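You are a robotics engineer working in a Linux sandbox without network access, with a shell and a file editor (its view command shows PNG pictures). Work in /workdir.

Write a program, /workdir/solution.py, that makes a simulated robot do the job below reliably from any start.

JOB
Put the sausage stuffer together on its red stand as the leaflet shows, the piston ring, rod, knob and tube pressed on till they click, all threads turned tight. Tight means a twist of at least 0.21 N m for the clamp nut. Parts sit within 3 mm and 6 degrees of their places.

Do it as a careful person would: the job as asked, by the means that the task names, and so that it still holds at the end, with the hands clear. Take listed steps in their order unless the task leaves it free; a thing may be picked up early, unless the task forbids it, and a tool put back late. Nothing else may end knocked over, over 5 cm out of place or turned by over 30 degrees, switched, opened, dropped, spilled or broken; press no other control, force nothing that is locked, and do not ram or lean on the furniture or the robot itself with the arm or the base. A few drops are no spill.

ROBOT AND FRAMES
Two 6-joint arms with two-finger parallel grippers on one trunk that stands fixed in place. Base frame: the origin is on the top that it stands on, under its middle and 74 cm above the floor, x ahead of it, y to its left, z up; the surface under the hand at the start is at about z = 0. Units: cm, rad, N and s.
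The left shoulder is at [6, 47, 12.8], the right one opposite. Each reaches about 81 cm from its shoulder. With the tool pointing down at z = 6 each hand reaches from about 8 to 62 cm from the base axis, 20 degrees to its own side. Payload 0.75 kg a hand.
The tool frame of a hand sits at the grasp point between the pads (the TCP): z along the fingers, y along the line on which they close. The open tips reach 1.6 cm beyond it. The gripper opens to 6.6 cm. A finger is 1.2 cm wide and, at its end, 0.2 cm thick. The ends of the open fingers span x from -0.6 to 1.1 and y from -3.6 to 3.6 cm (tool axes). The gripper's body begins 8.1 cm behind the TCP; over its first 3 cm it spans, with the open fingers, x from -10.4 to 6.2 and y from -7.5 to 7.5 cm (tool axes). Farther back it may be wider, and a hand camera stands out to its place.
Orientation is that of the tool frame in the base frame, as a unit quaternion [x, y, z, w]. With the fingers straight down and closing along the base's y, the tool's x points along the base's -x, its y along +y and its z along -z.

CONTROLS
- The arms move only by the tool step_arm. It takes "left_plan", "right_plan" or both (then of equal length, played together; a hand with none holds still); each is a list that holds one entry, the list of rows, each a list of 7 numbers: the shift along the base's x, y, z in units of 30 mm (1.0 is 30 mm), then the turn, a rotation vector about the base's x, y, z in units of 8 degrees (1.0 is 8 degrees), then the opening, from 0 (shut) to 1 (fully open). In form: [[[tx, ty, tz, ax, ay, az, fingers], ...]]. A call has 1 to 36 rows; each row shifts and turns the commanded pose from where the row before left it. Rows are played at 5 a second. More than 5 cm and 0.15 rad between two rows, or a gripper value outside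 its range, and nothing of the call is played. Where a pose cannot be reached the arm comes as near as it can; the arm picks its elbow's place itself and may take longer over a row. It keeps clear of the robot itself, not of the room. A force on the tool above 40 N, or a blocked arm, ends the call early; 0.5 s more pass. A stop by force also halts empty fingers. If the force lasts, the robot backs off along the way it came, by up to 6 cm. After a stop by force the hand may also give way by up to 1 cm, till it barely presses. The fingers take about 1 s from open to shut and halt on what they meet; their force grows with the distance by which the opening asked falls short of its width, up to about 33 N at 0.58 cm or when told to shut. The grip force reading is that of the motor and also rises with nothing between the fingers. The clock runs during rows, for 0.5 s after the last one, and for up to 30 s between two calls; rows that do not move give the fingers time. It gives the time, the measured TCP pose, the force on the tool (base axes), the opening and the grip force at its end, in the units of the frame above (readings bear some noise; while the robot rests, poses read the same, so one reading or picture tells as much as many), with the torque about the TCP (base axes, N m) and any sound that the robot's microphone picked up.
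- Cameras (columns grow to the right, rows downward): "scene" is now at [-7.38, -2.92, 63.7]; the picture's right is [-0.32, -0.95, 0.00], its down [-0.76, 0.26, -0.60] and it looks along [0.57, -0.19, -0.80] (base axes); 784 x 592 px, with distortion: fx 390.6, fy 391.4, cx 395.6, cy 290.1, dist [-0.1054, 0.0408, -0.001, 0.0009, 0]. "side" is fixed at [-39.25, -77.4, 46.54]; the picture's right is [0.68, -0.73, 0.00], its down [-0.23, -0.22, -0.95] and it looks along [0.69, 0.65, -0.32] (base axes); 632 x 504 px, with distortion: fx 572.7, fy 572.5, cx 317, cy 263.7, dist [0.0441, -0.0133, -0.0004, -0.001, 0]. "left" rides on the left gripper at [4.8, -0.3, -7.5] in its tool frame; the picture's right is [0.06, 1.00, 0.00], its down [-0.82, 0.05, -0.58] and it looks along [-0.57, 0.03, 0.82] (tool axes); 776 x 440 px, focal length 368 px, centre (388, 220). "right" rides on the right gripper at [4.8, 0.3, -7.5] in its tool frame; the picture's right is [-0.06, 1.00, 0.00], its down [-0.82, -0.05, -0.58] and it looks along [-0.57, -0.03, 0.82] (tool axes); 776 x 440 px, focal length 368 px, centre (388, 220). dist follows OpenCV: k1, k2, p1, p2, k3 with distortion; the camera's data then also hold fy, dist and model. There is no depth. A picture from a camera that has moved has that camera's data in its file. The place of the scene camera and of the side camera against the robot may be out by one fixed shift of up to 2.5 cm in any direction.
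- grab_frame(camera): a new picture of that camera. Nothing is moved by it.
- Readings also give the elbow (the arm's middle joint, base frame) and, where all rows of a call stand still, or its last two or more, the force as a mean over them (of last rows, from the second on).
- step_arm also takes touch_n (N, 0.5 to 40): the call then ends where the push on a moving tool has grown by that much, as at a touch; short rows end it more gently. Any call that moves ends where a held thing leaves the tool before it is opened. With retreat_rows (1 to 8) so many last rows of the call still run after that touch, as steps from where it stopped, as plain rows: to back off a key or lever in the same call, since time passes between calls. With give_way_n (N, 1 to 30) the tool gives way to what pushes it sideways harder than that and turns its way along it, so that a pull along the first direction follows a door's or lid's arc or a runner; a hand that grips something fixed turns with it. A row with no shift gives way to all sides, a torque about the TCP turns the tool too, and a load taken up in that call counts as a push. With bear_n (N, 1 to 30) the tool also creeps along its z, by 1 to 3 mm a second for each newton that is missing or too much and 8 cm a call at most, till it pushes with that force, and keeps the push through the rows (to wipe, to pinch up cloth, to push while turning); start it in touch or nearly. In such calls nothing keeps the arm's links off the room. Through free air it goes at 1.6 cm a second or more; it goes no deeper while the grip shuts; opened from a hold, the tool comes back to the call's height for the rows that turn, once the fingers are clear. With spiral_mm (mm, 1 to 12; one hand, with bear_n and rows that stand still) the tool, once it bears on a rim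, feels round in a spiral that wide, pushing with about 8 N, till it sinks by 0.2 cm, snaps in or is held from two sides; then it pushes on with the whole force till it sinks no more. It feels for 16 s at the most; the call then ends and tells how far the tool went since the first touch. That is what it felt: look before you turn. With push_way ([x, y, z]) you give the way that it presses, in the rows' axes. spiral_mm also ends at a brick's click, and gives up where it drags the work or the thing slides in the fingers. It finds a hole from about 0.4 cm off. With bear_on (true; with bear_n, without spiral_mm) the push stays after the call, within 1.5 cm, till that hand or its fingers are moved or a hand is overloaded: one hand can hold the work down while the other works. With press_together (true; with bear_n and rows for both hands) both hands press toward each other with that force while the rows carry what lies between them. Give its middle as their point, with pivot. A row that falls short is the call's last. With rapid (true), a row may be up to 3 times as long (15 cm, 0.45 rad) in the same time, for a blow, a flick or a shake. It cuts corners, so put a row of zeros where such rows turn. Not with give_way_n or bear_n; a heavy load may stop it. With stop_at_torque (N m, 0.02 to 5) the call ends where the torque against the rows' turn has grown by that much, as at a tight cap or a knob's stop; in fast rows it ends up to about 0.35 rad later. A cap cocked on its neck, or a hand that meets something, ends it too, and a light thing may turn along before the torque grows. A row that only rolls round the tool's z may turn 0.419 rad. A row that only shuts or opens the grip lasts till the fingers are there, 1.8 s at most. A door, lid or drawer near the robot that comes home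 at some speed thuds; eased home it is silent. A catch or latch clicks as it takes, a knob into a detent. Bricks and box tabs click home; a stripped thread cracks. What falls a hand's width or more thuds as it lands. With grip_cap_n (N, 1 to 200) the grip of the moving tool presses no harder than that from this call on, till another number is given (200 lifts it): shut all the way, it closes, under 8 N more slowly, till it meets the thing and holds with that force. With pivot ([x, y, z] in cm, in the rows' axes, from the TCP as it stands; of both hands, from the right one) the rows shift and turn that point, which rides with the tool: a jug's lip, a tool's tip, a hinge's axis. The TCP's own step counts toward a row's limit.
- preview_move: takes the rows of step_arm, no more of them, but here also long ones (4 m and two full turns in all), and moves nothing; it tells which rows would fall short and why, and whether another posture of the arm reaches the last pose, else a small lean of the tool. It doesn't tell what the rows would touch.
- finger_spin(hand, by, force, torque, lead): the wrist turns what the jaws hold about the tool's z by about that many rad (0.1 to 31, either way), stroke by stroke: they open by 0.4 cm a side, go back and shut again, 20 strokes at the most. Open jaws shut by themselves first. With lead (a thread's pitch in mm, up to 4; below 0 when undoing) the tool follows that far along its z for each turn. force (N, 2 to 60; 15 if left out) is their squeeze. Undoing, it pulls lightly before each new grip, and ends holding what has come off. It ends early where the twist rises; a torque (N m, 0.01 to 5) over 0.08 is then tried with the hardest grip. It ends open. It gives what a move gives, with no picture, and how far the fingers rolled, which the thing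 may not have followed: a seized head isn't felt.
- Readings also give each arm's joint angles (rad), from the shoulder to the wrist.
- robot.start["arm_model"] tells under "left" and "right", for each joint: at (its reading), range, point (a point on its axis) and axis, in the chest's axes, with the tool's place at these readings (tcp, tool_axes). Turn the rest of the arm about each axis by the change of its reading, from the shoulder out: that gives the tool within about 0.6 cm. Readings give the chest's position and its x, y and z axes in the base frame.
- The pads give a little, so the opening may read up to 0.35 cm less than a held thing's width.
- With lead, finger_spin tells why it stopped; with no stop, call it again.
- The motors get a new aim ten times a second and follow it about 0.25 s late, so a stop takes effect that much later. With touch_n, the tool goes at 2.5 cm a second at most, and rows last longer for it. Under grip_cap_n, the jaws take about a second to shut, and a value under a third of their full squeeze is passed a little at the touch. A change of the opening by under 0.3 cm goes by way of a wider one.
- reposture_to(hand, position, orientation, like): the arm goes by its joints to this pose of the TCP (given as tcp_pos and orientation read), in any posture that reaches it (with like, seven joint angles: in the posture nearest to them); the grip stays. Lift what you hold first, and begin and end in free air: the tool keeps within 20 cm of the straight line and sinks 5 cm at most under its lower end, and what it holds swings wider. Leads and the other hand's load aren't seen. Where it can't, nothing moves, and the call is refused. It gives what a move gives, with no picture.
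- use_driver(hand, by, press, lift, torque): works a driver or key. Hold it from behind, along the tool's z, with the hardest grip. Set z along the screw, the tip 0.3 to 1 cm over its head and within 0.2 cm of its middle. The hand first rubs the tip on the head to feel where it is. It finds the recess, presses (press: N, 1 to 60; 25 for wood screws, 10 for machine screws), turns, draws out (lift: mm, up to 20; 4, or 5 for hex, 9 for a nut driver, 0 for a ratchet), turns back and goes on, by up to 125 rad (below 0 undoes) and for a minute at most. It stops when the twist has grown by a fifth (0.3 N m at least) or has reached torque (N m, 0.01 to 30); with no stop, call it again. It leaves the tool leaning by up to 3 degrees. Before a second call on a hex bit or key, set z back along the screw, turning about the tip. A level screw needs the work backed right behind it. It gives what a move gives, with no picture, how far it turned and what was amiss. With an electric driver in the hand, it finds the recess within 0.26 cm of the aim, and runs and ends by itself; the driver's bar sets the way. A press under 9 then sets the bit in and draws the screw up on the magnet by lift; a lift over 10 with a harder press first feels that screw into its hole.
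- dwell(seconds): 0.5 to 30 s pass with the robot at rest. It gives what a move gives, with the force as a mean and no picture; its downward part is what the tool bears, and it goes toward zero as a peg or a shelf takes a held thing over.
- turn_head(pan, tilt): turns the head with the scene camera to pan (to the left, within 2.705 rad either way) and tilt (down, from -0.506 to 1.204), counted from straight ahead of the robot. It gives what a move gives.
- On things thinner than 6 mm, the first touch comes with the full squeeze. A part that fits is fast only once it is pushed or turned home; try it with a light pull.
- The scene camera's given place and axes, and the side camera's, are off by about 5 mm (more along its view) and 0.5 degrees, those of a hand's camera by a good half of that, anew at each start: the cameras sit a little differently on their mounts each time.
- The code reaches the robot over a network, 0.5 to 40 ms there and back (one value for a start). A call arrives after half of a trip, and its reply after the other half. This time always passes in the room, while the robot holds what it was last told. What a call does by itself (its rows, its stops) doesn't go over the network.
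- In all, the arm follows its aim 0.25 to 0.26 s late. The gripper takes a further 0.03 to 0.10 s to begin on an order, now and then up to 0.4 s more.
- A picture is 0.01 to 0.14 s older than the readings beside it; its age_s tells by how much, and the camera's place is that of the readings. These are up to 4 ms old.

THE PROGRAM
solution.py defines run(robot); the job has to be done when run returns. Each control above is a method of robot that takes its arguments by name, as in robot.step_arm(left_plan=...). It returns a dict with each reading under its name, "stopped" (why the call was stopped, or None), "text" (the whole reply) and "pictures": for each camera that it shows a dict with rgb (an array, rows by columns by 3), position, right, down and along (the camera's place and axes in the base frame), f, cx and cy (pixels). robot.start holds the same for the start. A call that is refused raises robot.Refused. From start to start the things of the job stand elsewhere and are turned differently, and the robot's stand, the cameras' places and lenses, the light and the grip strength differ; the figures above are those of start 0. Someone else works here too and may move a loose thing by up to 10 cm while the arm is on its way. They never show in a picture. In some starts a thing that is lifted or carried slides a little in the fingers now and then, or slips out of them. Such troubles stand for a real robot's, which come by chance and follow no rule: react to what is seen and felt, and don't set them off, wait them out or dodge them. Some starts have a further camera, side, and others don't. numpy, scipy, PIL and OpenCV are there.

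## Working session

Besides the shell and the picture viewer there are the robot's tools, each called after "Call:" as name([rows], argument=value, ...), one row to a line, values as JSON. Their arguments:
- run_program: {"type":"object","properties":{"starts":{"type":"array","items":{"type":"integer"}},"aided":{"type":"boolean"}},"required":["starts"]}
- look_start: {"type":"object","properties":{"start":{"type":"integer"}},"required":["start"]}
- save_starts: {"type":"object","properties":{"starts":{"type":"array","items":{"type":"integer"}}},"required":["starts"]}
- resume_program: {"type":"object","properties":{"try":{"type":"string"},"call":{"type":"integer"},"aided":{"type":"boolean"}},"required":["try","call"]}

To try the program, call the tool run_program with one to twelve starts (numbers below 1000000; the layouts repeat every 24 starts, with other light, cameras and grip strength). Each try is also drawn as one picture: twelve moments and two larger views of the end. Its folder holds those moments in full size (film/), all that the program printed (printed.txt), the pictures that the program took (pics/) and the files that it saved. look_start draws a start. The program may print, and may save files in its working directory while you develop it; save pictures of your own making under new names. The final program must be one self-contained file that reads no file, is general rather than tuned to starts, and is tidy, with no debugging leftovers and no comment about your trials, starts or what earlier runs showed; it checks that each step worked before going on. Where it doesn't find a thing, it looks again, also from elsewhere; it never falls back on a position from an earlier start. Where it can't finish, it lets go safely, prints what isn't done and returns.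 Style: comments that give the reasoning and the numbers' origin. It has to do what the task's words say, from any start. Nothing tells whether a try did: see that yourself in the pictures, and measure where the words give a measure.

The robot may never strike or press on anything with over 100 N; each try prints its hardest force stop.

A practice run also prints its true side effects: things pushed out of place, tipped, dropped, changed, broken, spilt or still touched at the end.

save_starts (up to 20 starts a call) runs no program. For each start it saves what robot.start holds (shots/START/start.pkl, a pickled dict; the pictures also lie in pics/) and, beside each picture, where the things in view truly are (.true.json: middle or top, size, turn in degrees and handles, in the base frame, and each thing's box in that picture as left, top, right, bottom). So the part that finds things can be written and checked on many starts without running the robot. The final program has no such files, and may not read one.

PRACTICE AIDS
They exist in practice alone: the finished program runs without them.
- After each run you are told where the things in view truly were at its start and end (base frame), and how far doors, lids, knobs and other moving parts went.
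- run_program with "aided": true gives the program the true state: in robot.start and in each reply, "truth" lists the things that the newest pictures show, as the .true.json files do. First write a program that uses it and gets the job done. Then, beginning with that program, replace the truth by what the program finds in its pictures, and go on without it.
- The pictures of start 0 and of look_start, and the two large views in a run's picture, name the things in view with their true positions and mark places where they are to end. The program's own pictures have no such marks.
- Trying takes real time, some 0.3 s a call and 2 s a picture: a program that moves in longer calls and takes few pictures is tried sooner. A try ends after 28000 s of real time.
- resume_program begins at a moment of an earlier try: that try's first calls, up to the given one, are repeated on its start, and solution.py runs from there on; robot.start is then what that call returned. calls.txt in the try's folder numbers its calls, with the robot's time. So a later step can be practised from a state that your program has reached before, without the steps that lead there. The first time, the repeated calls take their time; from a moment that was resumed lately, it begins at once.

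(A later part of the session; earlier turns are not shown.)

```bash
cd /workdir; sed -n 1,330p src/g_job.py
```

```text
# ---------------------------------------------------------------- the job

# Where a part can be held: the height on its axis that goes between the pads (0.5 cm from
# the fingertips), its width there, and the opening on the way down.
GRIPS = {
    "seal": [(0.65, 5.98, 6.6)],
    "piston": [(2.6, 2.22, 4.2)],
    "ring": [(0.8, 5.17, 6.6)],
    "rod": [(9.5, 1.2, 3.6)],
    "barrel": [(9.5, 6.0, 6.6)],
    "yoke": [(0.85, 3.9, 5.6)],
    "bush": [(1.8, 3.0, 4.6)],
    "nut": [(1.15, 2.88, 4.4)],
    "knob": [(2.15, 4.35, 6.0)],
    "tube": [(1.0, 3.05, 4.8), (5, 1.7, 3.2), (8, 1.6, 3.2)],
}
# The leans of the fingers against a part's axis (degrees) at which it can be put in: best,
# least and most. The rings go in with the hand upright between the tie rods; the barrel
# must leave its lower end in view; the tube goes on from the side, below the yoke.
LEANS = dict.fromkeys(GRIPS, (0, -50, 50)) | {
    "seal": (0, -5, 5), "ring": (0, -5, 5), "barrel": (20, 15, 60), "tube": (-55, -70, -50)}

# Views of the stand for calibration, chosen so that every joint takes several angles:
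# heading (from the direction in which the arm reaches), lean, sideways lean, TCP height.
STAND_VIEWS = [(0, 0, 0, 28), (0, 15, 0, 36), (0, 25, 0, 27), (0, 10, -25, 27), (-60, 10, 0, 27),
               (-100, -10, 0, 27), (-50, 0, 25, 27), (50, 15, 0, 27), (100, -10, 0, 27), (60, 0, -25, 27)]
# One picture shows some 25 cm of the table, so these cover what the arm reaches: the middle
# first, then the fringe, where a dropped part may roll.
TABLE_SPOTS = [(22, -40), (42, -42), (44, -4), (20, -4), (8, -24), (52, -24), (34, -56), (28, 16)]

# The least share of a part's outline that has to lie on edges for it to count as seen.
# The clear barrel gives 0.55, the others 0.6 to 1, and an empty place up to 0.4.
SEEN = 0.47
# The twist to read at a tight nut: the 0.21 N m asked for, up to 0.1 of friction in the wrist,
# and a margin. The fingers slip at about 0.5.
TWIST = 0.4
NUT_SEAT, NUT_PITCH = 18.8, 0.125


def bearing(way):
    return np.degrees(np.arctan2(way[1], way[0]))


def kind_of(name):
    return name.split()[0]


def lean_of(held):
    return np.degrees(np.arctan2(-held[0, 2], -held[2, 2]))


def grasps(kind):
    """The ways to hold a part, the handiest first, as (cost, its pose in the tool frame, grip).
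    Parts go to the pads' middle, 0.3 cm off the tool's axis; nuts go on the axis."""
    (best, least, most), ways = LEANS[kind], []
    pad, body = shifted(0 if kind == "nut" else 0.3, 0, TIP - 0.5), part_points(kind)
    for (k, grip), lean in itertools.product(enumerate(GRIPS[kind]), range(-135, 136, 5)):
        x, y, z = put(pad @ inv(shifted(z=grip[0]) @ downward(90, lean)), body).T
        if z.min() < -7 or (kind != "yoke" and (np.abs(y) > grip[2] / 2)[(z < TIP) & (np.abs(x) < 1.5)].any()):
            continue  # the part would meet the palm, or a wider stretch of it the fingers
        beyond = max(least - lean, lean - most, 0)
        cost = 0.2 * k + (2.5 + 0.01 * beyond if beyond else 0.04 * abs(lean - best))
        ways += [(cost, pad @ inv(shifted(z=grip[0]) @ downward(heading, lean)), grip)
                 for heading in range(0, 360, 180 if kind == "yoke" else 15)]
    return sorted(ways, key=lambda way: way[0])


class Job:
    def __init__(self, robot):
        self.robot, self.room = robot, Room()
        self.arm = Arm(robot, "right", self.room)
        self.home = self.arm.q
        self.parts = {}  # name -> pose, loose or fitted, but not while held
        self.last_seen = {}  # name -> place, of parts that have gone from there
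        self.pictures = []  # of the table, before anything is moved
        # The part in the hand: (name, pose in the tool frame), that pose as it was gripped,
        # the pictures of it since, and the opening that frees it.
        self.held, self.gripped, self.views, self.opening = None, None, [], None
        self.wants_regrip = False

    @property
    def stand(self):
        return self.arm.calibration.stand

    def note(self, name, T):
        """Record where a part is, or with None that it isn't where it was."""
        if name in self.parts:
            self.last_seen[name] = self.parts.pop(name)[:2, 3]
        self.room.posts.pop(name, None)
        if T is not None:
            self.parts[name], self.room.posts[name] = T, part_posts(kind_of(name), T)

    def bodies(self, but=()):
        bodies = {name: (SOLIDS[kind_of(name)], T) for name, T in self.parts.items()}
        bodies["stand"] = SOLIDS["stand"], self.stand
        if self.held:
            bodies[self.held[0]] = SOLIDS[kind_of(self.held[0])], self.arm.pose @ self.held[1]
        return [body for name, body in bodies.items() if name not in but]

    # ------------------------------------------------------------ looking round

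    def view_of(self, point, turn, height):
        """Tool pose at this height from which `point` shows above the fingers in the picture."""
        camera = turn @ self.arm.mount
        ray = camera[:3, :3] @ [0, -0.2, 1]
        return shifted(*(point - ray * (point[2] - height - camera[2, 3]) / ray[2] - camera[:3, 3])) @ turn

    def overhead(self, point, turn):
        """A picture of `point` from well above, the camera turned by `turn` degrees from the
        arm's way. It comes in a list, which is empty if the arm can't get there."""
        arm = self.arm
        heading = bearing(point - arm.model.points[0]) + turn
        for lean, height in itertools.product((0, 15, 30, 45), (20, 26, 32)):
            q = arm.model.solve(self.view_of(point, downward(heading, lean), height))
            if q is not None and self.room.arm_gap(arm.model, q, hand_points(arm.OPEN)) > 2:
                arm.travel(q, opening=arm.OPEN)
                return [arm.look()]
        return []

    def spot_from_head(self):
        """The head camera's picture and the stand's rough pose in it; the head turns if need be."""
        for pan in None, -0.6, 0, -0.3:
            if pan is not None:
                self.robot.turn_head(pan=pan, tilt=0.85)
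            scene = Picture(self.robot.grab_frame(camera="scene")["pictures"]["scene"])
            scene.table = table_hue([scene])
            if (stand := find_stand(scene)) is not None:
                return scene, stand
        raise Stuck("the stand is nowhere to be seen")

    def calibrate(self):
        arm, frames, readings = self.arm, [], []
        scene, stand = self.spot_from_head()
        # The stand is known to 3 cm so far and the tall loose parts not at all: stay above them.
        self.room.posts["unknown"] = [(*stand[:2, 3], 40, TIE_ROD_TOP)]
        for heading, lean, sideways, height in STAND_VIEWS:
            turn = downward(bearing(stand[:3, 3] - arm.model.points[0]) + heading, lean) @ turned(x=-sideways)
            q = arm.model.solve(self.view_of(put(stand, 6 * UP), turn, height))
            if q is not None:
                arm.travel(q, opening=arm.OPEN)
                frames.append(arm.frame())
                readings.append(arm.q)
        arm.calibration = Calibration(arm.model, measure_mount(frames, arm.mount, arm.width), stand, [3, 3, 0.2])
        mount = arm.calibration.mount
        pictures = [Picture(f, arm.calibration.camera(q), mount, arm.width) for f, q in zip(frames, readings)]
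        arm.table = table_hue(pictures)
        for picture in pictures:
            picture.table = arm.table
        if arm.calibration.begin(pictures, readings) < 0.55:  # a right fit confirms about 0.8
            raise Stuck("the arm could not be calibrated on the stand")
        self.room.add_stand(self.stand)
        T = fit([scene], SOLIDS["stand"], spot_stand(scene, self.stand), spread(1.5, 0.5), (), (6, 4, 3, 2, 2))[0]
        scene.camera = self.stand @ inv(T) @ scene.camera
        self.pictures = [*pictures, scene]

    def free_cells(self):
        """Cells in which a loose part can lie: not in the robot, the stand, another part or the leaflet."""
        free = CELLS[:, 0] < self.room.leaflet_foot
        for name, posts in self.room.posts.items():
            if name not in ("clutter", "unknown"):
                for x, y, radius, _ in posts:
                    free &= np.hypot(CELLS[:, 0] - x, CELLS[:, 1] - y) > radius - 0.5
        return free

    def find(self, name, pictures, rests, merit):
        found = search(pictures, kind_of(name), rests, self.free_cells(), self.bodies())
        if found and found[0][0] > merit:
            self.note(name, found[0][1])
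        return name in self.parts

    def hunt(self, name):
        """Find a part that isn't where it was: first round there, then all over the table.
        The more pictures show nothing better, the fainter a likeness is followed up."""
        kind, pictures = kind_of(name), []
        near = [self.last_seen[name]] if name in self.last_seen else []
        spots = [*itertools.product((0, 70, -70), near), *itertools.product((0, 70), TABLE_SPOTS)]
        rests = resting(kind) + laid_out(kind) * (kind in ("seal", "ring", "rod"))
        for turn, spot in spots:
            new = self.overhead(np.r_[spot, 0], turn)
            pictures += new
            if new and len(pictures) > 1 and self.find(name, pictures, rests, max(0.5 - 0.025 * len(pictures), 0.25)):
                return
        raise Stuck(f"the {name} is nowhere to be seen")

    def survey(self):
        """Find the leaflet's foot, the parts (the plainest first), and what else covers the table."""
        def bare_table():
            like, weight = plan_view(self.pictures, "table", 0)
            return (like * (weight > 0)).max(0) > 0.3, weight.sum(0) > 0.2

        behind = bare_table()[0][:, np.abs(CELLS_Y - self.stand[1, 3]) < 14].mean(1) < 0.3
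        self.room.leaflet_foot = min(CELLS_X[behind & (CELLS_X > self.stand[0, 3] + 7)], default=np.inf) - 0.6
        for spot in TABLE_SPOTS[:4]:
            self.pictures += self.overhead(np.r_[spot, 0], 0)
        names = "barrel", "yoke", "tube", "seal", "ring", "rod", "piston", "knob", "bush", "nut 1", "nut 2"
        missing = [name for name in names if name not in self.parts
                   and not self.find(name, self.pictures, laid_out(kind_of(name)), 0.33)]
        for name in missing:
            self.hunt(name)
        bare, seen = bare_table()
        free = cv2.erode(self.free_cells().reshape(bare.shape).astype(np.uint8), np.ones((7, 7), np.uint8))
        self.room.posts["clutter"] = [(CELLS_X[2 * i], CELLS_Y[2 * j], 0.3, CLUTTER_TOP)
                                      for i, j in np.argwhere(((free > 0) & ~bare & seen)[::2, ::2])]
        self.pictures = []
        del self.room.posts["unknown"]

    # ------------------------------------------------------------ picking

    def rise(self, name, tool):
        """How far above this tool pose the fingertips are well clear of the part."""
        return 2.5 + self.room.posts[name][0][3] - put(tool, TIP * UP)[2]

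    def plan_grasp(self, name):
        """The best way to hold a part where it lies: handy, and well clear of everything."""
        arm, kind, best = self.arm, kind_of(name), (np.inf,)
        poses = [self.parts[name]]
        if kind in SYMMETRIC and abs(poses[0][2, 2]) < 0.5:  # lying, so either end can be its top
            poses.append(poses[0] @ middle_of(kind) @ turned(y=180) @ inv(middle_of(kind)))
        on_rack = put(poses[0], part_points(kind))[:, 2].min() > 0.5
        for (cost, held, grip), T in itertools.product(grasps(kind), poses):
            tool, points = T @ inv(held), hand_points(grip[2])
            cost += 2 * abs(tool[2, 1])
            if cost >= best[0] or abs(tool[2, 1]) > 0.3 or put(tool, points)[:, 2].min() < 0:
                continue
            q = arm.model.solve(tool)
            if q is None or arm.model.solve(shifted(z=self.rise(name, tool) + 1) @ tool, q) is None:
                continue
            gap = self.room.arm_gap(arm.model, q, points, (name, "clutter"))
            soft = gap if on_rack else self.room.arm_gap(arm.model, q, points, (name,))
            cost += 3 * max(0, 1.5 - gap) ** 2 + 0.7 * np.clip(0.8 - soft, 0, 1.5) + 0.1 * abs(q[5])
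            if gap > 0.3 and cost < best[0]:
                best = cost, T, held, grip
        if len(best) == 1:
            raise Stuck(f"the {name} can't be reached")
        return best[1:]

    def pick(self, name):
        arm = self.arm
        if name not in self.parts:
            self.hunt(name)
        T, held, (z, width, opening) = self.plan_grasp(name)
        rise = self.rise(name, T @ inv(held))
        arm.travel(arm.model.solve(shifted(z=rise) @ T @ inv(held)), opening=opening)
        # Till it is in the hand, any mishap means that the part has to be looked for again.
        self.note(name, None)
        T, share = seek(arm.look(), SOLIDS[kind_of(name)], T, spread([0.45, 0.45, 0.1], [0.3, 0.3, 3]), self.bodies())
        if share < SEEN:
            raise Stuck(f"the {name} has been moved")
        arm.settle(shifted(z=rise - 2) @ T @ inv(held), -UP, 0.12)
        arm.move(T @ inv(held), 0.6)
        arm.grip(0)
        if abs(arm.width - width + 0.15) > 0.45:  # the pads give by about 0.15 cm
            arm.grip(opening)
            raise Stuck(f"the {name} could not be gripped")
        held = inv(arm.pose) @ T
        held[1, 3] -= put(held, z * UP)[1]  # the jaws centre it
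        self.held, self.gripped, self.views, self.opening = (name, held), held, [], opening
        arm.withdraw((5 if name == "rod" else 2.5) * UP)

    def plan_rest(self):
        """A free place on the table for the held part, from which it can be picked up as needed:
        upright if the hand allows, else with its top towards the arm."""
        arm, held, kind = self.arm, self.steered, kind_of(self.held[0])
        points, shoulder = hand_points(self.opening), arm.model.points[0]
        spots = grid(np.arange(14, 46, 3), np.arange(-36, 4, 3), [0])
        spots = spots[np.argsort(np.abs(norm(spots - shoulder, axis=1) - 42))]  # the handiest reach
        for rest in resting(kind)[kind == "tube":] + [EYE]:
            rest = min((rest @ turned(z=spin) for spin in range(0, 360, 3)), key=lambda R: (R @ inv(held))[2, 2])
            if put(rest @ inv(held), points)[:, 2].min() < -0.1:
                continue
            room = min(4, put(rest @ inv(held), HAND_BODY)[:, 2].min() - 0.2)
            for spot, turn in itertools.product(spots, (180, 135, 225, 90, 270, 0)):
                T = shifted(*spot) @ turned(z=bearing(spot - shoulder) + turn) @ rest
                if self.room.gap(put(T, part_points(kind))) < 3:
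                    continue
                low, high = (arm.model.solve(shifted(z=z) @ T @ inv(held)) for z in (0, 4))
                if low is not None and high is not None and self.room.arm_gap(arm.model, low, points, ["clutter"]) > room:
                    return T
        return None

    def lay_down(self):
        """Put the held part on the table, if the way it is held allows that."""
        name, arm, T = self.held[0], self.arm, self.plan_rest()
        if T is not None:
            self.carry_to(shifted(z=4) @ T)
            arm.move(T @ inv(self.steered), 0.6, free=False)
            arm.grip(self.opening)
            self.held = None
            self.note(name, T)
            arm.withdraw(self.rise(name, arm.pose) * UP)

    # ------------------------------------------------------------ steering a held part

    @property
    def steered(self):
        """The held part's pose in the tool frame. A ring that has tipped between the pads is taken
        as level: it rights itself as it lands, while a leaning hand would meet the tie rods."""
        name, held = self.held
        if name not in ("seal", "ring"):
            return held
        middle = pose((held @ middle_of(name))[:3, 3])
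        return middle @ turned(y=-lean_of(held)) @ inv(middle) @ held

    def measure_held(self, picture):
        """Measure how the part lies in the fingers. It stays put in the pictures while what is
        behind it changes, so all of them are fitted together. Only if that clearly fails is it
        taken to have slid, or else to have tipped about the line between the pads."""
        (name, held), tool = self.held, self.arm.pose
        solids, others = SOLIDS[kind_of(name)], self.bodies([name])
        # A short part's tilt hardly shows; it is known better from how it stood on the table.
        tilt = 1 if name in ("rod", "barrel", "yoke", "tube") else 0.15

        def doubt(shift, turn):
            A = carry(put(tool, TIP * UP), (tool @ held)[:3, 3])
            return A @ spread(shift, turn, tool) @ A.T

        for view in self.views:
            view.camera = picture.camera
        self.views.append(picture)
        T = fit(self.views, solids, tool @ self.gripped, doubt([0.12, 0.05, 0.15], [tilt, tilt, 1]),
                others, (10, 6, 4, 3, 2, 2), tool @ held)[0]
        share = picture.evidence(solids, T, others, 2)[2]
        for tip in tilt, 8:
            loose, better = seek(picture, solids, tool @ held, doubt([0.35, 0.06, 0.45], [tilt, tip, 1.5]), others)
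            if better > share + 0.14:
                T, share, self.gripped, self.views = loose, better, inv(tool) @ loose, [picture]
        self.held = name, inv(tool) @ T
        _, least, most = LEANS[kind_of(name)]
        if not least - 10 < lean_of(self.held[1]) < most + 10:
            raise BadGrip(f"the {name} needs another grip")
```

```bash
cd /workdir; sed -n 331,630p src/g_job.py
```

```text
    def sight_stand(self, picture):
        """The shift from where the model has the stand to where this picture shows it."""
        doubt = self.arm.calibration.play(self.arm.q, self.stand[:3, 3], 0.001)
        T = fit([picture], SOLIDS["stand"], self.stand, doubt, self.bodies(["stand"]), (6, 4, 3, 2, 2))[0]
        return T @ inv(self.stand)

    def room_at(self, goal, hover):
        """The hand's gap when the part is at its goal, and the joints there; no gap if the arm
        doesn't reach from `hover` cm before it. The fingertips are meant to be close."""
        arm, points = self.arm, hand_points(self.opening)
        q = arm.model.solve(goal @ inv(self.steered))
        if q is None or arm.model.solve(goal @ shifted(z=hover) @ inv(self.steered), q) is None:
            return -np.inf, None
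        between_fingers = [] if self.held[0] == "tube" else ["rod", "barrel"]
        return self.room.arm_gap(arm.model, q, points[points[:, 2] < -2], ["clutter", *between_fingers]), q

    def carry_to(self, T):
        name, held = self.held
        self.arm.travel(self.arm.model.solve(T @ inv(self.steered)), [put(held, part_points(kind_of(name)))])

    def bring(self, target, hover, release=None):
        """Carry the held part to `hover` cm before its target, turned about its axis so that the
        hand has most room there. Returns the target so turned."""
        name, best = self.held[0], (np.inf, None)
        self.measure_held(self.arm.look())
        self.opening = release or self.opening
        for turn in (0, 180) if name == "yoke" else range(0, 360, 3):
            place = target @ turned(z=turn)
            gap, q = self.room_at(place, hover + 1)
            if gap > 0.3:
                cost = max(0, 1.5 - gap) ** 2 + 0.1 * abs(q[5]) + 2 * (place @ inv(self.steered))[2, 2]
                best = min(best, (cost, place), key=lambda option: option[0])
        if best[1] is None:
            raise BadGrip(f"there is no room to put the {name} in")
        self.carry_to(best[1] @ shifted(z=hover))
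        self.arm.heard = ""
        return best[1]

    def observe(self, place):
        """Measure the held part and the stand from here. Returns the goal to steer the part to."""
        picture = self.arm.look()
        self.measure_held(picture)
        if self.room_at(place, 0)[0] < 0.05:
            raise Stuck(f"the {self.held[0]} has shifted in the fingers")
        return self.sight_stand(picture) @ place

    def height(self, goal):
        return (inv(goal) @ self.arm.pose @ self.steered)[2, 3]

    def lower(self, goal, height, pace=0.4):
        """Aim the part at this height before its goal. Returns the height that it comes to."""
        self.arm.move(goal @ shifted(z=height) @ inv(self.steered), pace, free=False)
        return self.height(goal)

    def line_up(self, goal, height):
        held = self.steered
        self.arm.settle(goal @ shifted(z=height) @ inv(held), -goal[:3, 2], 0.055, held[:3, 3])

    def rub(self, goal, height):
        """Bear on a rim and circle. Friction holds the part back, so its circle is a small one."""
        k = np.arange(17)
        circle = 0.3 * np.sin(k * np.pi / 16) * np.array([np.cos(0.9 * k), np.sin(0.9 * k)])
        path = [self.arm.model.solve(goal @ shifted(x, y, height) @ inv(self.steered), self.arm.q) for x, y in circle.T]
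        self.arm.follow([q for q in path if q is not None], 1.5, free=False)
        return self.height(goal)

    def enter(self, place, gate, rub=False):
        """Get the part past a rim that it meets `gate` cm before its place. If it lands on the
        rim, lift it, measure again and try ever farther to the sides. Returns the goal."""
        for k in range(14):
            aside = 0.035 * np.sqrt(max(k - 1, 0)) * np.array([np.cos(2.4 * k), np.sin(2.4 * k)])
            goal = self.observe(place) @ shifted(*aside)
            self.line_up(goal, gate + 0.4)
            height = self.lower(goal, gate - 0.85)
            if rub and height > gate - 0.52:
                height = self.rub(goal, gate - 0.85)
            if height < gate - 0.52 or "snap" in self.arm.heard:
                return goal
            self.lower(goal, gate + 1)
        raise Stuck(f"the {self.held[0]} doesn't go in")

    def seat(self, goal):
        """Set the part down on its seat, with a push of about 5 N, and of 10 if it stays short."""
        if self.lower(goal, -0.3) > 0.2 and self.lower(goal, -0.7) > 0.3:
            raise Stuck(f"the {self.held[0]} doesn't go home")

    def press(self, goal):
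        """Push the part home till it clicks, with 30 N at the most. The arm gives 10 to 20 N
        for each cm of overtravel."""
        arm = self.arm
        for depth in np.arange(0.2, 2.1, 0.3):
            if "snap" in arm.heard or arm.force @ goal[:3, 2] > 30:
                break
            self.lower(goal, -depth)
        if "snap" not in arm.heard:
            self.lower(goal, 2.5)
            raise Stuck(f"the {self.held[0]} doesn't click")

    def let_go(self, T, back=4, way=UP):
        """Leave the part at T, draw back and check it. Returns the picture."""
        arm, name = self.arm, self.held[0]
        arm.grip(self.opening)
        self.held = None
        self.note(name, T)
        arm.withdraw(back * way)
        picture = arm.look()
        if not (self.check(name, picture) or any(
                self.check(name, other) for turn in (0, 70) for other in self.overhead(T[:3, 3], turn))):
            self.note(name, None)
            raise Stuck(f"the {name} isn't in its place")
        return picture

    def check(self, name, picture):
        """Whether the picture shows a fitted part in its place. Its record is set right."""
        fix = self.sight_stand(picture)
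        T, share = seek(picture, SOLIDS[kind_of(name)], fix @ self.parts[name],
                        spread([0.15, 0.15, 0.05], 0.3), self.bodies([name]))
        if share > SEEN:
            self.note(name, inv(fix) @ T)
        return share > SEEN

    # ------------------------------------------------------------ the leaflet's steps
    # Heights are those of a part's underside when it is home. A gate is the height above
    # that at which it meets a rim, and follows from the outlines.

    def at(self, z, y=0.0):
        return self.stand @ shifted(0, y, z)

    def over(self, name, z):
        return pose([*self.parts[name][:2, 3], z], self.stand[:3, :3])

    def fit_seal(self):
        """The cup has no room for fingers beside the seal, so it is let in from the rim."""
        place = self.bring(self.at(4.6), 4.5)
        goal = self.observe(place)
        self.line_up(goal, 2.2)
        self.lower(goal, 1.75)
        self.let_go(place)

    def fit_piston(self):
        place = self.bring(self.at(5.1), 4, 3.4)
        goal = self.observe(place)
        self.line_up(goal, 0.6)
        self.seat(goal)
        self.let_go(place)

    def fit_ring(self):
        place = self.bring(self.over("piston", 6.0), 4, 5.6)
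        self.press(self.enter(place, 0.76))
        self.check("piston", self.let_go(place))

    def fit_rod(self):
        """The rod then serves as a handle to set the piston back in the cup's middle."""
        place = self.bring(self.over("piston", 6.9), 4.5, 3)
        goal = self.enter(place, 1.55)
        self.lower(goal, 0)
        self.press(goal)
        middle = pose(self.at(6.9)[:3, 3], place[:3, :3])
        if norm(twist_to(middle, place)[:2]) > 0.12:
            goal, place = goal @ inv(place) @ middle, middle
            self.line_up(goal, 0.4)
            self.seat(goal)
            self.note("piston", self.at(5.1))
        self.check("piston", self.let_go(place))
        self.note("ring", self.over("piston", 6.0))

    def fit_barrel(self):
        place = self.bring(self.over("piston", 5.1), 18.5)
        goal = self.observe(place)
        self.lower(goal, 12, 1.5)
        self.arm.move(goal @ shifted(z=3.5) @ inv(self.steered))
        self.seat(self.enter(place, 1.6))
        self.let_go(place, 9)

    def fit_yoke(self):
        """It passes the push rod, the tie rods' ends, and the shoulders below their threads."""
        place = self.bring(self.at(17.6) @ turned(z=90), 6.2, 5)
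        goal = self.observe(place)
        self.line_up(goal, 4.7)
        self.lower(goal, 3.8)
        self.enter(place, 3.16)
        self.seat(self.enter(place, 1.2, rub=True))
        self.check("rod", self.let_go(place, 6))

    def fit_bush(self):
        """It goes over the rod first, and then takes the rod along to the yoke's hole."""
        place = self.bring(self.over("rod", 17.66), 6.2, 4)
        self.lower(self.enter(place, 4.2), 1.9)
        place = pose(self.over("yoke", 17.66)[:3, 3], place[:3, :3])
        self.seat(self.enter(place, 1.14, rub=True))
        self.check("rod", self.let_go(place, 5))

    def fit_nut(self):
        """It slips over the tie rod's end and comes to rest where the thread begins."""
        place = self.bring(self.at(NUT_SEAT, TIE_ROD_Y * (-1 if self.held[0] == "nut 1" else 1)), 4.5, 3.8)
        self.lower(self.enter(place, 1.96), 0.75)
        self.let_go(place @ shifted(z=0.75))

    def fit_knob(self):
        place = self.bring(self.over("rod", 20.73), 4, 5.4)
        self.press(self.enter(place, 1.17))
        self.let_go(place)

    def fit_tube(self):
        place = self.bring(self.stand @ SPOUT @ shifted(z=5.35), 3.2)
        self.press(self.enter(place, 1.2))
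        self.let_go(place, 5, -self.arm.pose[:3, 2])

    def mount(self, name):
        if self.held and self.wants_regrip:
            self.lay_down()
        if not self.held:
            self.pick(name)
        getattr(self, "fit_" + kind_of(name))()

    # ------------------------------------------------------------ the nuts' threads

    def upright(self, nut, wrist):
        """Joints for the upright hand round a nut at this point, with the last joint at `wrist`."""
        q = self.arm.model.solve(shifted(*nut) @ shifted(z=0.6 + TIP) @ downward(0))
        if q is None:
            raise Stuck("a nut is out of reach")
        return np.r_[q[:5], wrist]

    def sight_nut(self, name):
        """Look at a nut from above. Returns the point to steer to, and its height above its seat."""
        arm = self.arm
        arm.grip(3.8)
        arm.travel(self.upright(self.parts[name][:3, 3] + 3 * UP, arm.q[5]))
        picture = arm.look()
        fix = self.sight_stand(picture)
        T, share = seek(picture, SOLIDS["nut"], fix @ self.parts[name], spread([0.05, 0.05, 0.3], 0.2), self.bodies([name]))
        if share < SEEN:
            raise Stuck(f"{name} isn't on its tie rod")
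        self.note(name, inv(fix) @ T)
        return T[:3, 3], self.parts[name][2, 3] - NUT_SEAT

    def stroke(self, nut, angle, step, torque):
        """Wind the open hand back, grip the nut and turn it. False if the twist ended the stroke."""
        arm = self.arm
        arm.grip(3.8)
        arm.settle(arm.model.true(self.upright(nut + 0.15 * UP, arm.q[5])), -UP, 0.15)
        arm.grip(3.8)
        arm.roll(2.8 - angle - arm.aim[5], 0.4)  # the wrist ends at 3.1 rad
        arm.grip(0)
        if not 2.5 < arm.width < 3.1:
            raise Stuck("the fingers missed a nut")
        arm.move(shifted(z=-0.15) @ arm.pose, free=False)
        return arm.roll(angle, step, stop_at_torque=torque)

    def run_down(self, name):
        """Spin a nut down till it is just above the yoke, so that the yoke stays level."""
        nut, height = self.sight_nut(name)
        advance = NUT_PITCH * 5.6 / (2 * np.pi)
        for k in range(round((min(height, 0.8) - 0.15) / advance)):
            if not self.stroke(nut - k * advance * UP, 5.6, 0.4, 0.15):
                break
        if self.sight_nut(name)[1] > 0.4:
            raise Stuck(f"{name} hasn't gone down its thread")

    def tighten(self, name):
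        """Turn a nut till the twist rises, and on in small steps till it is enough."""
        arm, nut, twist = self.arm, self.sight_nut(name)[0], 0
        for _ in range(8):
            if twist < TWIST and not self.stroke(nut, 4, 0.12, 0.3):
                for _ in range(8):
                    if twist < TWIST:
                        arm.roll(0.035, 0.04)
                        twist = max(twist, arm.twist)
        if self.sight_nut(name)[1] > 0.3 or twist < TWIST - 0.08:
            raise Stuck(f"{name} doesn't come tight")

    # ------------------------------------------------------------ mishaps

    def leave(self):
        """Put down what is held, and take the open hand back to where it began."""
        if self.held:
            self.lay_down()
        self.arm.travel(self.home, opening=self.arm.OPEN)
        self.held = None

    def attempt(self, step, *args):
        """Try a step till it works. A part that keeps failing gets a fresh grip."""
        for k in range(8):
            try:
                getattr(self, step)(*args)
                return True
            except Stuck as trouble:
                print(f"{' '.join((step, *args))}: {trouble}")
                self.wants_regrip = isinstance(trouble, BadGrip) or k % 3 == 2
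                if isinstance(trouble, Dropped):
                    if self.held:
                        self.last_seen[self.held[0]] = (self.arm.pose @ self.held[1])[:2, 3]
                    self.held, self.arm.opening = None, self.opening
        return False
```

Call:
run_program(starts=[100,105], aided=true)

```text
start 100: the program ran to its end; ended at 273 s after 174 calls; force stops 0; side effects: none; picture: runs/023_start100/film.png
truly, at the start (base frame, cm): base seal middle [25.7, -48.0, 2.0], turned 95.0 degrees; stuffer barrel middle [47.1, -3.8, 6.3], turned -58.0 degrees; piston middle [23.5, -15.3, 1.7], turned 135.0 degrees; yoke bar middle [34.2, -3.8, 0.6], turned -179.0 degrees; guide bush middle [31.0, 5.5, 1.0], turned 179.0 degrees; piston ring middle [34.9, -47.2, 2.1], turned 95.0 degrees; push rod middle [42.4, -46.6, 8.3], turned 95.0 degrees; clamp nut middle [22.1, -5.5, 0.8], turned -170.0 degrees; clamp nut middle [45.2, 5.3, 0.8], turned -2.0 degrees; palm knob middle [24.1, -29.2, 1.7], turned -109.0 degrees; stuffing tube middle [36.7, -36.4, 1.2], turned -84.0 degrees; walnut base middle [32.4, 41.7, 5.7], turned -90.0 degrees; parts rest middle [33.4, -47.3, 1.9], turned 5.0 degrees; leaflet middle [62.3, 41.7, 13.3], turned -90.0 degrees; candle cup middle [45.4, 34.2, 1.6], turned 90.0 degrees; candle middle [36.9, 67.0, 4.4], turned 90.0 degrees
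truly, at the end (base frame, cm): base seal middle [35.9, -20.7, 4.9], turned 153.0 degrees; stuffer barrel middle [35.9, -20.8, 11.4], turned -41.0 degrees; piston middle [35.9, -20.8, 6.8], turned 129.0 degrees; yoke bar middle [36.0, -20.7, 18.2], turned -90.0 degrees; guide bush middle [31.0, 5.5, 1.0], turned 179.0 degrees; piston ring middle [35.9, -20.8, 6.4], turned 179.0 degrees; push rod middle [35.9, -20.8, 14.4], turned 149.0 degrees; clamp nut middle [22.1, -5.5, 0.8], turned -170.0 degrees; clamp nut middle [45.2, 5.3, 0.8], turned -2.0 degrees; palm knob middle [24.1, -29.2, 1.7], turned -109.0 degrees; stuffing tube middle [36.7, -36.4, 1.2], turned -84.0 degrees; walnut base middle [32.4, 41.7, 5.7], turned -90.0 degrees; parts rest middle [33.5, -47.3, 1.9], turned 5.0 degrees; leaflet middle [62.3, 41.7, 13.3], turned -90.0 degrees; candle cup middle [45.4, 34.2, 1.6], turned 90.0 degrees; candle middle [36.9, 67.0, 4.4], turned 90.0 degrees
mount bush: there is no clear way for the arm
mount bush: there is no clear way for the arm
mount bush: there is no clear way for the arm
mount bush: there is no clear way for the arm
mount bush: there is no clear way for the arm
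mount bush: there is no clear way for the arm
mount bush: there is no clear way for the arm
Not done: mount bush, mount nut 1, run_down nut 1, mount nut 2, run_down nut 2, tighten nut 2, tighten nut 1, tighten nut 2, mount knob, mount tube

start 105: the program ran to its end; ended at 723 s after 528 calls; force stops 0; side effects: none; picture: runs/023_start105/film.png
truly, at the start (base frame, cm): base seal middle [10.2, -33.5, 2.0], turned 88.0 degrees; stuffer barrel middle [30.0, 2.9, 6.3], turned -96.0 degrees; piston middle [20.4, -1.5, 1.7], turned 177.0 degrees; yoke bar middle [12.5, -21.6, 0.6], turned 168.0 degrees; guide bush middle [39.1, -5.0, 1.0], turned 68.0 degrees; piston ring middle [19.5, -33.9, 2.1], turned 88.0 degrees; push rod middle [27.0, -34.2, 8.3], turned 88.0 degrees; clamp nut middle [12.4, -8.3, 0.8], turned 118.0 degrees; clamp nut middle [12.7, -14.2, 0.8], turned -51.0 degrees; palm knob middle [23.9, -11.4, 1.7], turned 71.0 degrees; stuffing tube middle [36.8, -27.6, 1.2], turned -53.0 degrees; walnut base middle [27.4, 46.7, 5.7], turned -90.0 degrees; candle cup middle [40.4, 39.2, 1.6], turned 90.0 degrees; parts rest middle [18.0, -33.8, 1.9], turned -2.0 degrees; leaflet middle [57.3, 46.7, 13.3], turned -90.0 degrees; candle middle [31.9, 72.0, 4.4], turned 90.0 degrees
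truly, at the end (base frame, cm): base seal middle [31.0, -15.7, 4.9], turned 78.0 degrees; stuffer barrel middle [28.1, 0.8, 6.3], turned 76.0 degrees; piston middle [31.2, -16.1, 6.8], turned 180.0 degrees; yoke bar middle [12.5, -21.6, 0.6], turned 168.0 degrees; guide bush middle [39.1, -5.0, 1.0], turned 68.0 degrees; piston ring middle [31.2, -16.1, 6.4], turned 109.0 degrees; push rod middle [31.2, -16.1, 14.4], turned 120.0 degrees; clamp nut middle [12.4, -8.3, 0.8], turned 118.0 degrees; clamp nut middle [12.7, -14.2, 0.8], turned -51.0 degrees; palm knob middle [23.9, -11.4, 1.7], turned 71.0 degrees; stuffing tube middle [36.8, -27.6, 1.2], turned -53.0 degrees; walnut base middle [27.4, 46.7, 5.7], turned -90.0 degrees; candle cup middle [40.4, 39.2, 1.6], turned 90.0 degrees; parts rest middle [17.9, -33.8, 1.9], turned -2.0 degrees; leaflet middle [57.3, 46.7, 13.3], turned -90.0 degrees; candle middle [31.9, 72.0, 4.4], turned 90.0 degrees
mount barrel: something is in the hand's way
mount barrel: something is in the hand's way
mount barrel: something is in the hand's way
mount barrel: something is in the hand's way
mount barrel: the barrel doesn't go in
mount barrel: the barrel doesn't go in
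mount barrel: the barrel needs another grip
Not done: mount barrel, mount yoke, mount bush, mount nut 1, run_down nut 1, mount nut 2, run_down nut 2, tighten nut 2, tighten nut 1, tighten nut 2, mount knob, mount tube
```

```bash
cd /workdir; cat dev/tr.sh; grep -n "^= step" runs/023_start105/trace.txt; dev/tr.sh 023_start105 5 7 230 | grep -v "fit loose" | grep -v sight_stand | head -150
```

```text
#!/bin/bash
# tr.sh run from-step to-step [width] : compact trace
awk -v a=$2 -v b=$3 'BEGIN{s=1} NR==1&&/^@/{s=$2+1} {if (s>=a && s<=b) print} /^= step/{s=$3+1}' /workdir/runs/$1/trace.txt | sed -e 's/  */ /g' -e 's/\[ /[/g' -e 's/ sd\[.*//' -e 's/moved //' -e 's/ step r/ r/' -e 's/, / /g' -e 's/ cpu[0-9]*//' -e 's/(right hand)//' -e 's/; the commanded.*//' -e "s/'//g" -e "s/stops so far[^|]*//" | grep -v -e "plan_grasp \[" -e "^ File" -e '^ *[~^]*$' | cut -c1-${4:-420}
11:= step 1 ('calibrate',) done at call 21 cpu8
34:= step 2 ('survey',) done at call 29 cpu14
72:= step 3 ('mount', 'seal') done at call 49 cpu18
112:= step 4 ('mount', 'piston') done at call 71 cpu21
161:= step 5 ('mount', 'ring') done at call 97 cpu24
199:= step 6 ('mount', 'rod') done at call 112 cpu27
1003:= step 7 ('mount', 'barrel') done at call 523 cpu60
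1010:= step 8 ('leave',) done at call 528 cpu61
> pick [ring]
 #72 t121.1 r19 p[19.34 -33.88 9.8] F[0.4 1.0 6.0] Mz0.06 q6 -0.073 w6.57 g0.0 
 #73 t121.9 r1 p[19.13 -33.75 9.72] F[8.2 4.9 2.5] Mz0.05 q6 -0.063 w6.57 g0.0 
 settled [0.05 -0.75 -0.46]
 #74 t123.0 r3 p[19.08 -33.79 6.63] F[1.5 0.0 5.9] Mz0.08 q6 -0.059 w6.57 g0.0 
 #75 pic truth [(ring [-11.4 -18.12 2.1] 0 88.0)]
 fit confirm ring share 0.80 mm[1.33 0.04 -0.5 ] deg[0.1 -0.45 -0.03] at[-11.31 -18.15 1.84] axis[-0.44 -0.1 ]
 #76 t124.2 r2 p[19.3 -33.82 4.58] F[2.4 0.5 6.1] Mz-0.03 q6 -0.056 w6.57 g0.0 
 settled [-0.27 -0.12 -0.69]
 #77 t125.2 r2 p[19.24 -33.86 3.69] F[1.5 1.4 6.7] Mz0.0 q6 -0.054 w6.57 g0.1 
 #78 t126.6 r2 p[19.22 -33.86 3.65] F[3.3 2.8 0.9] Mz-0.08 q6 -0.052 w5.09 g25.0 
 #79 t127.8 r3 p[19.25 -33.76 6.24] F[-0.6 0.4 -8.4] Mz-0.03 q6 -0.054 w5.09 g25.0 
> bring [4 5.6]
 #80 pic truth [(ring [-11.4 -18.02 4.6] 0 88.0) (believed [-11.29 -18.1 4.75])]
 fit firm ring share 0.72 mm[0.05 0.33 0.13] deg[-0.02 0.06 -0.02] at[-11.29 -18.07 4.42] axis[-0.43 0.07]
 #81 t134.9 r25 p[30.85 -15.68 17.77] F[2.0 2.6 5.6] Mz-0.02 q6 -0.079 w5.09 g25.0 
 #82 t135.7 r1 p[30.96 -16.03 17.75] F[9.2 10.7 3.9] Mz0.06 q6 -0.07 w5.09 g25.2 
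 settled [1.41 -0.3 -0.54]
 #83 t137.6 r7 p[30.8 -16.17 11.58] F[1.8 2.1 5.2] Mz-0.01 q6 -0.068 w5.09 g25.3 
> enter [0.76]
 #84 pic truth [(ring [-0.1 -0.12 10.0] 1 96.0) (believed [-0.02 -0.14 10.12])]
 fit firm ring share 0.81 mm[0. 0.32 0.16] deg[-0.05 0.13 -0.01] at[-0.02 -0.14 9.78] axis[0.45 -0.03]
 #85 t139.1 r2 p[30.89 -16.18 8.78] F[2.8 2.1 4.5] Mz0.02 q6 -0.068 w5.09 g25.6 
 #86 t140.4 r4 p[30.83 -16.13 8.75] F[2.1 2.7 4.6] Mz-0.01 q6 -0.066 w5.09 g25.0 
 #87 t141.8 r4 p[30.76 -16.08 8.92] F[2.1 3.5 6.0] Mz0.06 q6 -0.068 w5.09 g25.5 
 #88 t143.1 r4 p[30.9 -16.16 8.97] F[1.5 3.5 5.0] Mz0.03 q6 -0.068 w5.09 g24.1 
 #89 t144.5 r4 p[30.89 -15.98 8.85] F[2.1 3.2 4.6] Mz0.02 q6 -0.07 w5.09 g24.9 
 #90 t145.8 r4 p[30.91 -16.17 8.98] F[1.3 1.7 4.8] Mz0.02 q6 -0.068 w5.09 g25.2 
 #91 t147.2 r4 p[30.94 -16.2 9.18] F[2.2 3.0 5.3] Mz0.07 q6 -0.07 w5.09 g24.5 
 #92 t148.5 r4 p[30.85 -16.18 9.08] F[2.4 2.2 5.7] Mz0.01 q6 -0.072 w5.09 g25.0 
 #93 t149.9 r4 p[31.0 -16.35 8.98] F[1.1 2.3 5.1] Mz0.04 q6 -0.072 w5.09 g25.6 
 settled [0.41 -2.68 -0.19]
 #94 t151.2 r4 p[31.0 -16.12 7.93] F[0.1 -1.3 9.6] Mz-0.03 q6 -0.063 w5.09 g24.9 heard: snap
 lower to -0.09: 0.08 aside(base) [0.25 -0.21 0. ]
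> press []
> let_go []
 #95 t152.2 r2 p[31.0 -16.07 7.81] F[-0.9 0.1 -3.6] Mz-0.01 q6 -0.063 w5.58 g0.0 
 #96 t153.7 r5 p[31.08 -15.98 11.87] F[-0.5 -1.3 -7.5] Mz0.05 q6 -0.061 w5.6 g0.1 
 #97 pic truth [(ring [0.1 -0.02 6.4] 0 96.0)]
 fit check ring share 0.85 mm[0.09 -0.26 0.33] deg[0.36 -0.24 0. ] at[0.1 -0.08 6.11] axis[-0.24 -0.32]
 fit check piston share 0.87 mm[0.48 0.16 -0.38] deg[-0.25 -0.03 -0. ] at[0.14 -0.04 5.11] axis[-0.28 -0.03]
= step 5 (mount ring) done at call 97
> pick [rod]
 #98 t158.0 r14 p[26.98 -34.0 20.11] F[1.2 1.1 7.3] Mz0.06 q6 -0.014 w3.58 g0.1 
 #99 pic truth [(rod [-3.9 -18.42 8.3] 0 88.0)]
 fit confirm rod share 0.89 mm[1.09 1.5 0.71] deg[0.39 -0.29 0.08] at[-3.83 -18.26 0.99] axis[-0.34 -0.39]
 #100 t159.2 r2 p[26.87 -33.68 18.06] F[0.7 0.2 5.9] Mz0.06 q6 -0.009 w3.58 g0.1 
 settled [0.26 0.92 -0.87]
 #101 t162.0 r11 p[26.86 -33.73 11.53] F[0.7 1.2 5.5] Mz-0.01 q6 -0.019 w3.58 g0.1 
 #102 t162.9 r2 p[26.8 -33.68 11.48] F[0.7 -0.5 -0.4] Mz0.05 q6 -0.014 w1.08 g25.0 
 #103 t164.7 r6 p[26.82 -33.54 16.47] F[-1.1 0.3 -8.6] Mz-0.02 q6 -0.016 w1.08 g25.0 
> bring [4.5 3]
 #104 pic truth [(rod [-4.0 -18.12 13.3] 1 88.0) (believed [-3.91 -18.09 13.46])]
 fit firm rod share 0.92 mm[-0.38 -1.63 0.5 ] deg[-0.64 -0.64 -0.02] at[-3.88 -18.19 6.01] axis[-1.16 0.1 ]
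 #105 t169.6 r16 p[31.11 -15.63 21.69] F[-7.7 -10.0 -6.9] Mz-0.07 q6 -0.087 w1.08 g25.4 
> enter [1.55]
 #106 pic truth [(rod [0.2 0.18 18.4] 1 111.0) (believed [0.15 0.15 18.75])]
 fit firm rod share 0.76 mm[-0.21 -1.61 0.53] deg[-0.31 -0.65 -0.1 ] at[0.07 0.16 11.25] axis[0.4 -0.04]
 SLID rod mm[1.65 -0.4 0.8 ] deg[0.38 -0.02 0.03]
 #107 t170.9 r2 p[30.98 -15.79 19.59] F[10.7 10.9 5.3] Mz0.03 q6 -0.077 w1.08 g25.3 
 settled [0.01 0.38 1.36]
 #108 t172.3 r4 p[31.06 -15.73 18.22] F[2.1 1.2 5.6] Mz0.07 q6 -0.07 w1.08 g25.5 
 lower to 0.70: 0.71 aside(base) [0.33 0.5 -0. ]
 #109 t173.2 r2 p[31.04 -15.73 17.62] F[5.4 6.2 15.8] Mz-0.02 q6 -0.07 w1.08 g24.8 heard: snap
 lower to 0.00: 0.12 aside(base) [0.16 0.4 -0. ]
> press []
> let_go []
 #110 t174.2 r2 p[31.01 -15.73 17.54] F[-1.8 -3.1 -4.0] Mz0.0 q6 -0.07 w2.99 g0.1 
 #111 t175.7 r5 p[30.87 -15.83 21.77] F[-0.9 -0.2 -7.2] Mz-0.02 q6 -0.066 w2.99 g0.2 
 #112 pic truth [(rod [0.1 -0.02 14.4] 0 111.0)]
 fit check rod share 0.85 mm[-0.38 -0.13 0.38] deg[-0.04 -0.02 0. ] at[0.07 -0.03 6.98] axis[-0.04 0.07]
 fit check piston share 0.90 mm[-0.14 0.02 -0.05] deg[0.02 -0.09 -0. ] at[0.09 -0.02 5.07] axis[-0.37 -0.07]
= step 6 (mount rod) done at call 112
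> pick [barrel]
 #113 t179.4 r11 p[30.02 1.85 16.12] F[-1.4 -4.7 1.1] Mz0.03 q6 0.07 w6.59 g0.1 
 #114 pic truth [(barrel [-0.9 18.68 6.3] 0 -96.0)]
 fit confirm barrel share 0.58 mm[0.37 -0.93 -1.04] deg[0.01 -0.08 0.03] at[-0.82 18.51 -0.08] axis[-0.18 0.12]
 #115 t180.6 r2 p[30.19 1.98 14.26] F[1.1 3.2 5.5] Mz0.01 q6 0.073 w6.59 g0.0 
 settled [-0.97 0.35 0.57]
 #116 t182.6 r7 p[30.41 1.9 10.39] F[3.2 4.2 5.4] Mz-0.06 q6 0.077 w6.59 g0.0 
 #117 t184.0 r2 p[30.39 1.89 10.38] F[-1.7 -2.6 -3.2] Mz-0.02 q6 0.077 w5.96 g24.5 
 #118 t185.2 r3 p[30.33 1.94 12.94] F[-0.7 -2.2 -9.5] Mz-0.03 q6 0.077 w5.96 g25.1 
> bring [18.5]
 #119 pic truth [(barrel [-0.8 18.58 8.8] 0 -96.0) (believed [-0.82 18.53 8.73])]
 fit firm barrel share 0.65 mm[-0.09 0.29 0.07] deg[0.23 -0.11 -0.06] at[-0.81 18.53 2.49] axis[-0.29 -0. ]
 #120 t191.8 r24 p[30.62 -16.15 34.29] F[8.7 10.1 9.9] Mz0.09 q6 -0.25 w5.96 g24.3 
 #121 pic truth [(barrel [0.0 -0.02 27.1] 0 -91.0) (believed [-0.03 0.01 29.94])]
 fit firm barrel share 0.65 mm[-0.1 0.25 0.06] deg[0.21 -0.11 -0.07] at[-0.01 0.02 23.69] axis[-0.16 -0.08]
 #122 t193.8 r5 p[30.82 -16.02 27.73] F[9.3 10.5 5.9] Mz0.0 q6 -0.267 w5.96 g24.9 
 lower to 12.00: 12.00 aside(base) [0.48 0.5 0. ]
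 #123 t195.6 r6 p[30.94 -16.15 19.05] F[1.0 1.8 5.0] Mz0.04 q6 -0.297 w5.92 g24.2 
> enter [1.6]
 #124 pic truth [(barrel [0.1 -0.02 11.8] 1 -87.0) (believed [0.13 0.01 14.68])]
 fit firm barrel share 0.67 mm[-0.14 0.2 0.1 ] deg[0.22 -0.09 -0.06] at[0.13 -0.03 8.43] axis[-0.03 0.23]
 #125 t197.0 r1 p[31.19 -15.88 18.6] F[2.3 2.2 20.1] Mz-0.08 q6 -0.3 w5.92 g24.3 
 #126 t198.3 r4 p[31.04 -16.12 18.54] F[-0.7 -1.0 16.9] Mz-0.04 q6 -0.311 w5.9 g23.7 
 #127 t199.7 r4 p[30.99 -16.15 18.51] F[0.2 0.9 20.6] Mz0.05 q6 -0.305 w5.9 g23.7 
 #128 t201.0 r4 p[30.96 -16.14 18.47] F[-4.1 -5.3 18.8] Mz0.06 q6 -0.298 w5.9 g23.7 
mount barrel: something is in the hands way
> bring [18.5]
 #129 pic truth [(barrel [0.1 0.08 11.4] 0 -86.0) (believed [0.18 0.08 14.11])]
 fit firm barrel share 0.67 mm[-0.2 0.12 0.1 ] deg[0.2 -0.07 -0.05] at[0.23 0.14 7.86] axis[-0.52 -0.62]
 SLID barrel mm[2.08 0.72 -2.17] deg[-0.29 1.28 0.28]
 #130 t206.9 r21 p[30.73 -16.27 34.32] F[-11.9 -8.3 -13.2] Mz-0.21 q6 -1.178 w5.89 g23.3 
 #131 pic truth [(barrel [-0.1 -0.02 26.7] 1 -34.0) (believed [-0.05 -0.08 29.62])]
 fit firm barrel share 0.42 mm[-0.13 0.27 0.02] deg[0.16 0.06 -0.01] at[-0.09 -0.1 23.37] axis[0.32 0.27]
 #132 t208.8 r5 p[30.98 -16.21 28.17] F[11.3 8.7 7.0] Mz0.11 q6 -1.265 w5.89 g23.2 
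 lower to 12.00: 12.07 aside(base) [1.9 -2.06 0. ]
 #133 t210.6 r6 p[30.99 -16.0 19.64] F[2.6 0.5 5.5] Mz0.12 q6 -1.356 w5.89 g23.5 
> enter [1.6]
 #134 pic truth [(barrel [0.0 -0.02 12.0] 0 -34.0) (believed [0.11 -0.11 14.85])]
 fit firm barrel share 0.44 mm[-0.27 0.57 0.06] deg[0.38 0.14 -0.02] at[0.11 -0.12 8.61] axis[-0.06 0.16]
 #135 t211.9 r2 p[30.99 -15.84 18.95] F[4.1 2.1 22.4] Mz0.12 q6 -1.375 w5.9 g23.3 
 #136 t213.3 r4 p[30.95 -15.92 18.93] F[2.7 -0.6 20.6] Mz0.27 q6 -1.377 w5.89 g23.3 
 #137 t214.6 r4 p[30.97 -15.88 18.95] F[1.3 -1.0 22.1] Mz0.2 q6 -1.377 w5.89 g23.3 
 #138 t216.0 r4 p[30.99 -15.91 18.93] F[0.2 -1.7 20.7] Mz0.22 q6 -1.377 w5.89 g23.7 
 #139 t217.3 r4 p[31.0 -15.9 18.93] F[0.7 -2.5 26.9] Mz0.23 q6 -1.381 w5.89 g23.3 
mount barrel: something is in the hands way
> bring [18.5]
 #140 pic truth [(barrel [0.0 -0.02 11.4] 1 -33.0) (believed [0.13 0.09 14.15])]
 fit firm barrel share 0.46 mm[-0.43 1. 0.16] deg[0.73 0.27 -0.01] at[0.17 0.25 7.91] axis[-0.4 -1.37]
 SLID barrel mm[0.62 2.01 -2.75] deg[-0.96 0.66 0.84]
 #141 t221.4 r12 p[30.75 -16.17 33.87] F[-0.7 -1.1 -9.0] Mz0.02 q6 -0.328 w5.89 g23.3 
 #142 pic truth [(barrel [0.2 -0.12 26.9] 0 -81.0) (believed [0.11 -0.1 29.88])]
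 fit firm barrel share 0.40 mm[0.29 0.15 0.22] deg[0.11 -0.23 -0.02] at[0.16 -0.08 23.65] axis[-0.4 -0.15]
 #143 t223.4 r5 p[30.74 -15.93 27.41] F[10.5 8.5 6.0] Mz0.05 q6 -0.346 w5.89 g23.0 
 lower to 12.00: 12.06 aside(base) [-0.49 1.16 0. ]
 #144 t225.1 r6 p[30.81 -16.03 18.77] F[1.8 0.9 5.6] Mz0.07 q6 -0.374 w5.89 g22.8 
> enter [1.6]
 #145 pic truth [(barrel [0.0 0.08 11.4] 1 -80.0) (believed [-0.04 0.09 14.78])]
 fit firm barrel share 0.45 mm[0.4 0.2 0.25] deg[0.14 -0.29 -0.01] at[-0.03 0.1 8.54] axis[-0.04 -0.1 ]
 SLID barrel mm[3.43 -0.64 0.07] deg[0.05 2.1 -0.21]
 #146 t226.4 r1 p[30.79 -16.07 18.65] F[5.3 5.3 12.6] Mz0.11 q6 -0.393 w5.89 g22.7 
 #147 t227.7 r4 p[30.9 -16.09 18.64] F[-2.9 -4.5 16.3] Mz0.05 q6 -0.4 w5.89 g22.5 
 #148 t229.3 r4 p[31.06 -16.11 18.63] F[-1.9 -2.3 21.1] Mz-0.02 q6 -0.398 w5.89 g23.4 
 #149 t230.6 r4 p[31.07 -16.06 18.61] F[1.0 -1.5 23.4] Mz-0.08 q6 -0.394 w5.89 g22.6 
 #150 t232.0 r4 p[31.08 -16.01 18.56] F[1.0 -2.2 28.3] Mz-0.05 q6 -0.394 w5.89 g22.9 
mount barrel: something is in the hands way
> lay_down []
 #151 t240.2 r36 p[18.99 -3.26 17.11] F[0.6 3.1 2.8] Mz0.12 q6 2.155 w5.89 g23.2 
 #152 t241.1 r2 p[19.0 -3.25 14.15] F[0.2 3.8 5.6] Mz-0.02 q6 2.187 w5.89 g23.5 
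 #153 t243.1 r7 p[18.83 -3.06 12.69] F[-3.2 11.3 34.2] Mz-0.05 q6 2.222 w5.87 g22.9 
 #154 t244.0 r2 p[18.9 -3.14 11.75] F[0.1 -3.2 -7.0] Mz0.03 q6 2.222 w6.61 g0.1 
 #155 t245.6 r5 p[18.83 -3.16 16.44] F[-1.0 -2.8 -7.9] Mz0.08 q6 2.176 w6.61 g0.1 
> pick [barrel]
 #156 t250.5 r20 p[19.37 -3.19 16.37] F[5.4 13.9 3.5] Mz0.05 q6 -0.009 w6.61 g0.0 
 #157 pic truth [(barrel [-12.3 13.78 6.3] 0 167.0)]
 fit confirm barrel share 0.56 mm[-4.96 4.31 -0.48] deg[-0.08 -0.06 -0. ] at[-12.23 13.63 -0.05] axis[-0.06 0.08]
 #158 t251.7 r2 p[18.98 -2.9 14.12] F[1.3 2.5 5.3] Mz0.04 q6 0.005 w6.61 g0.0 
 settled [1.02 -0.25 -0.99]
```

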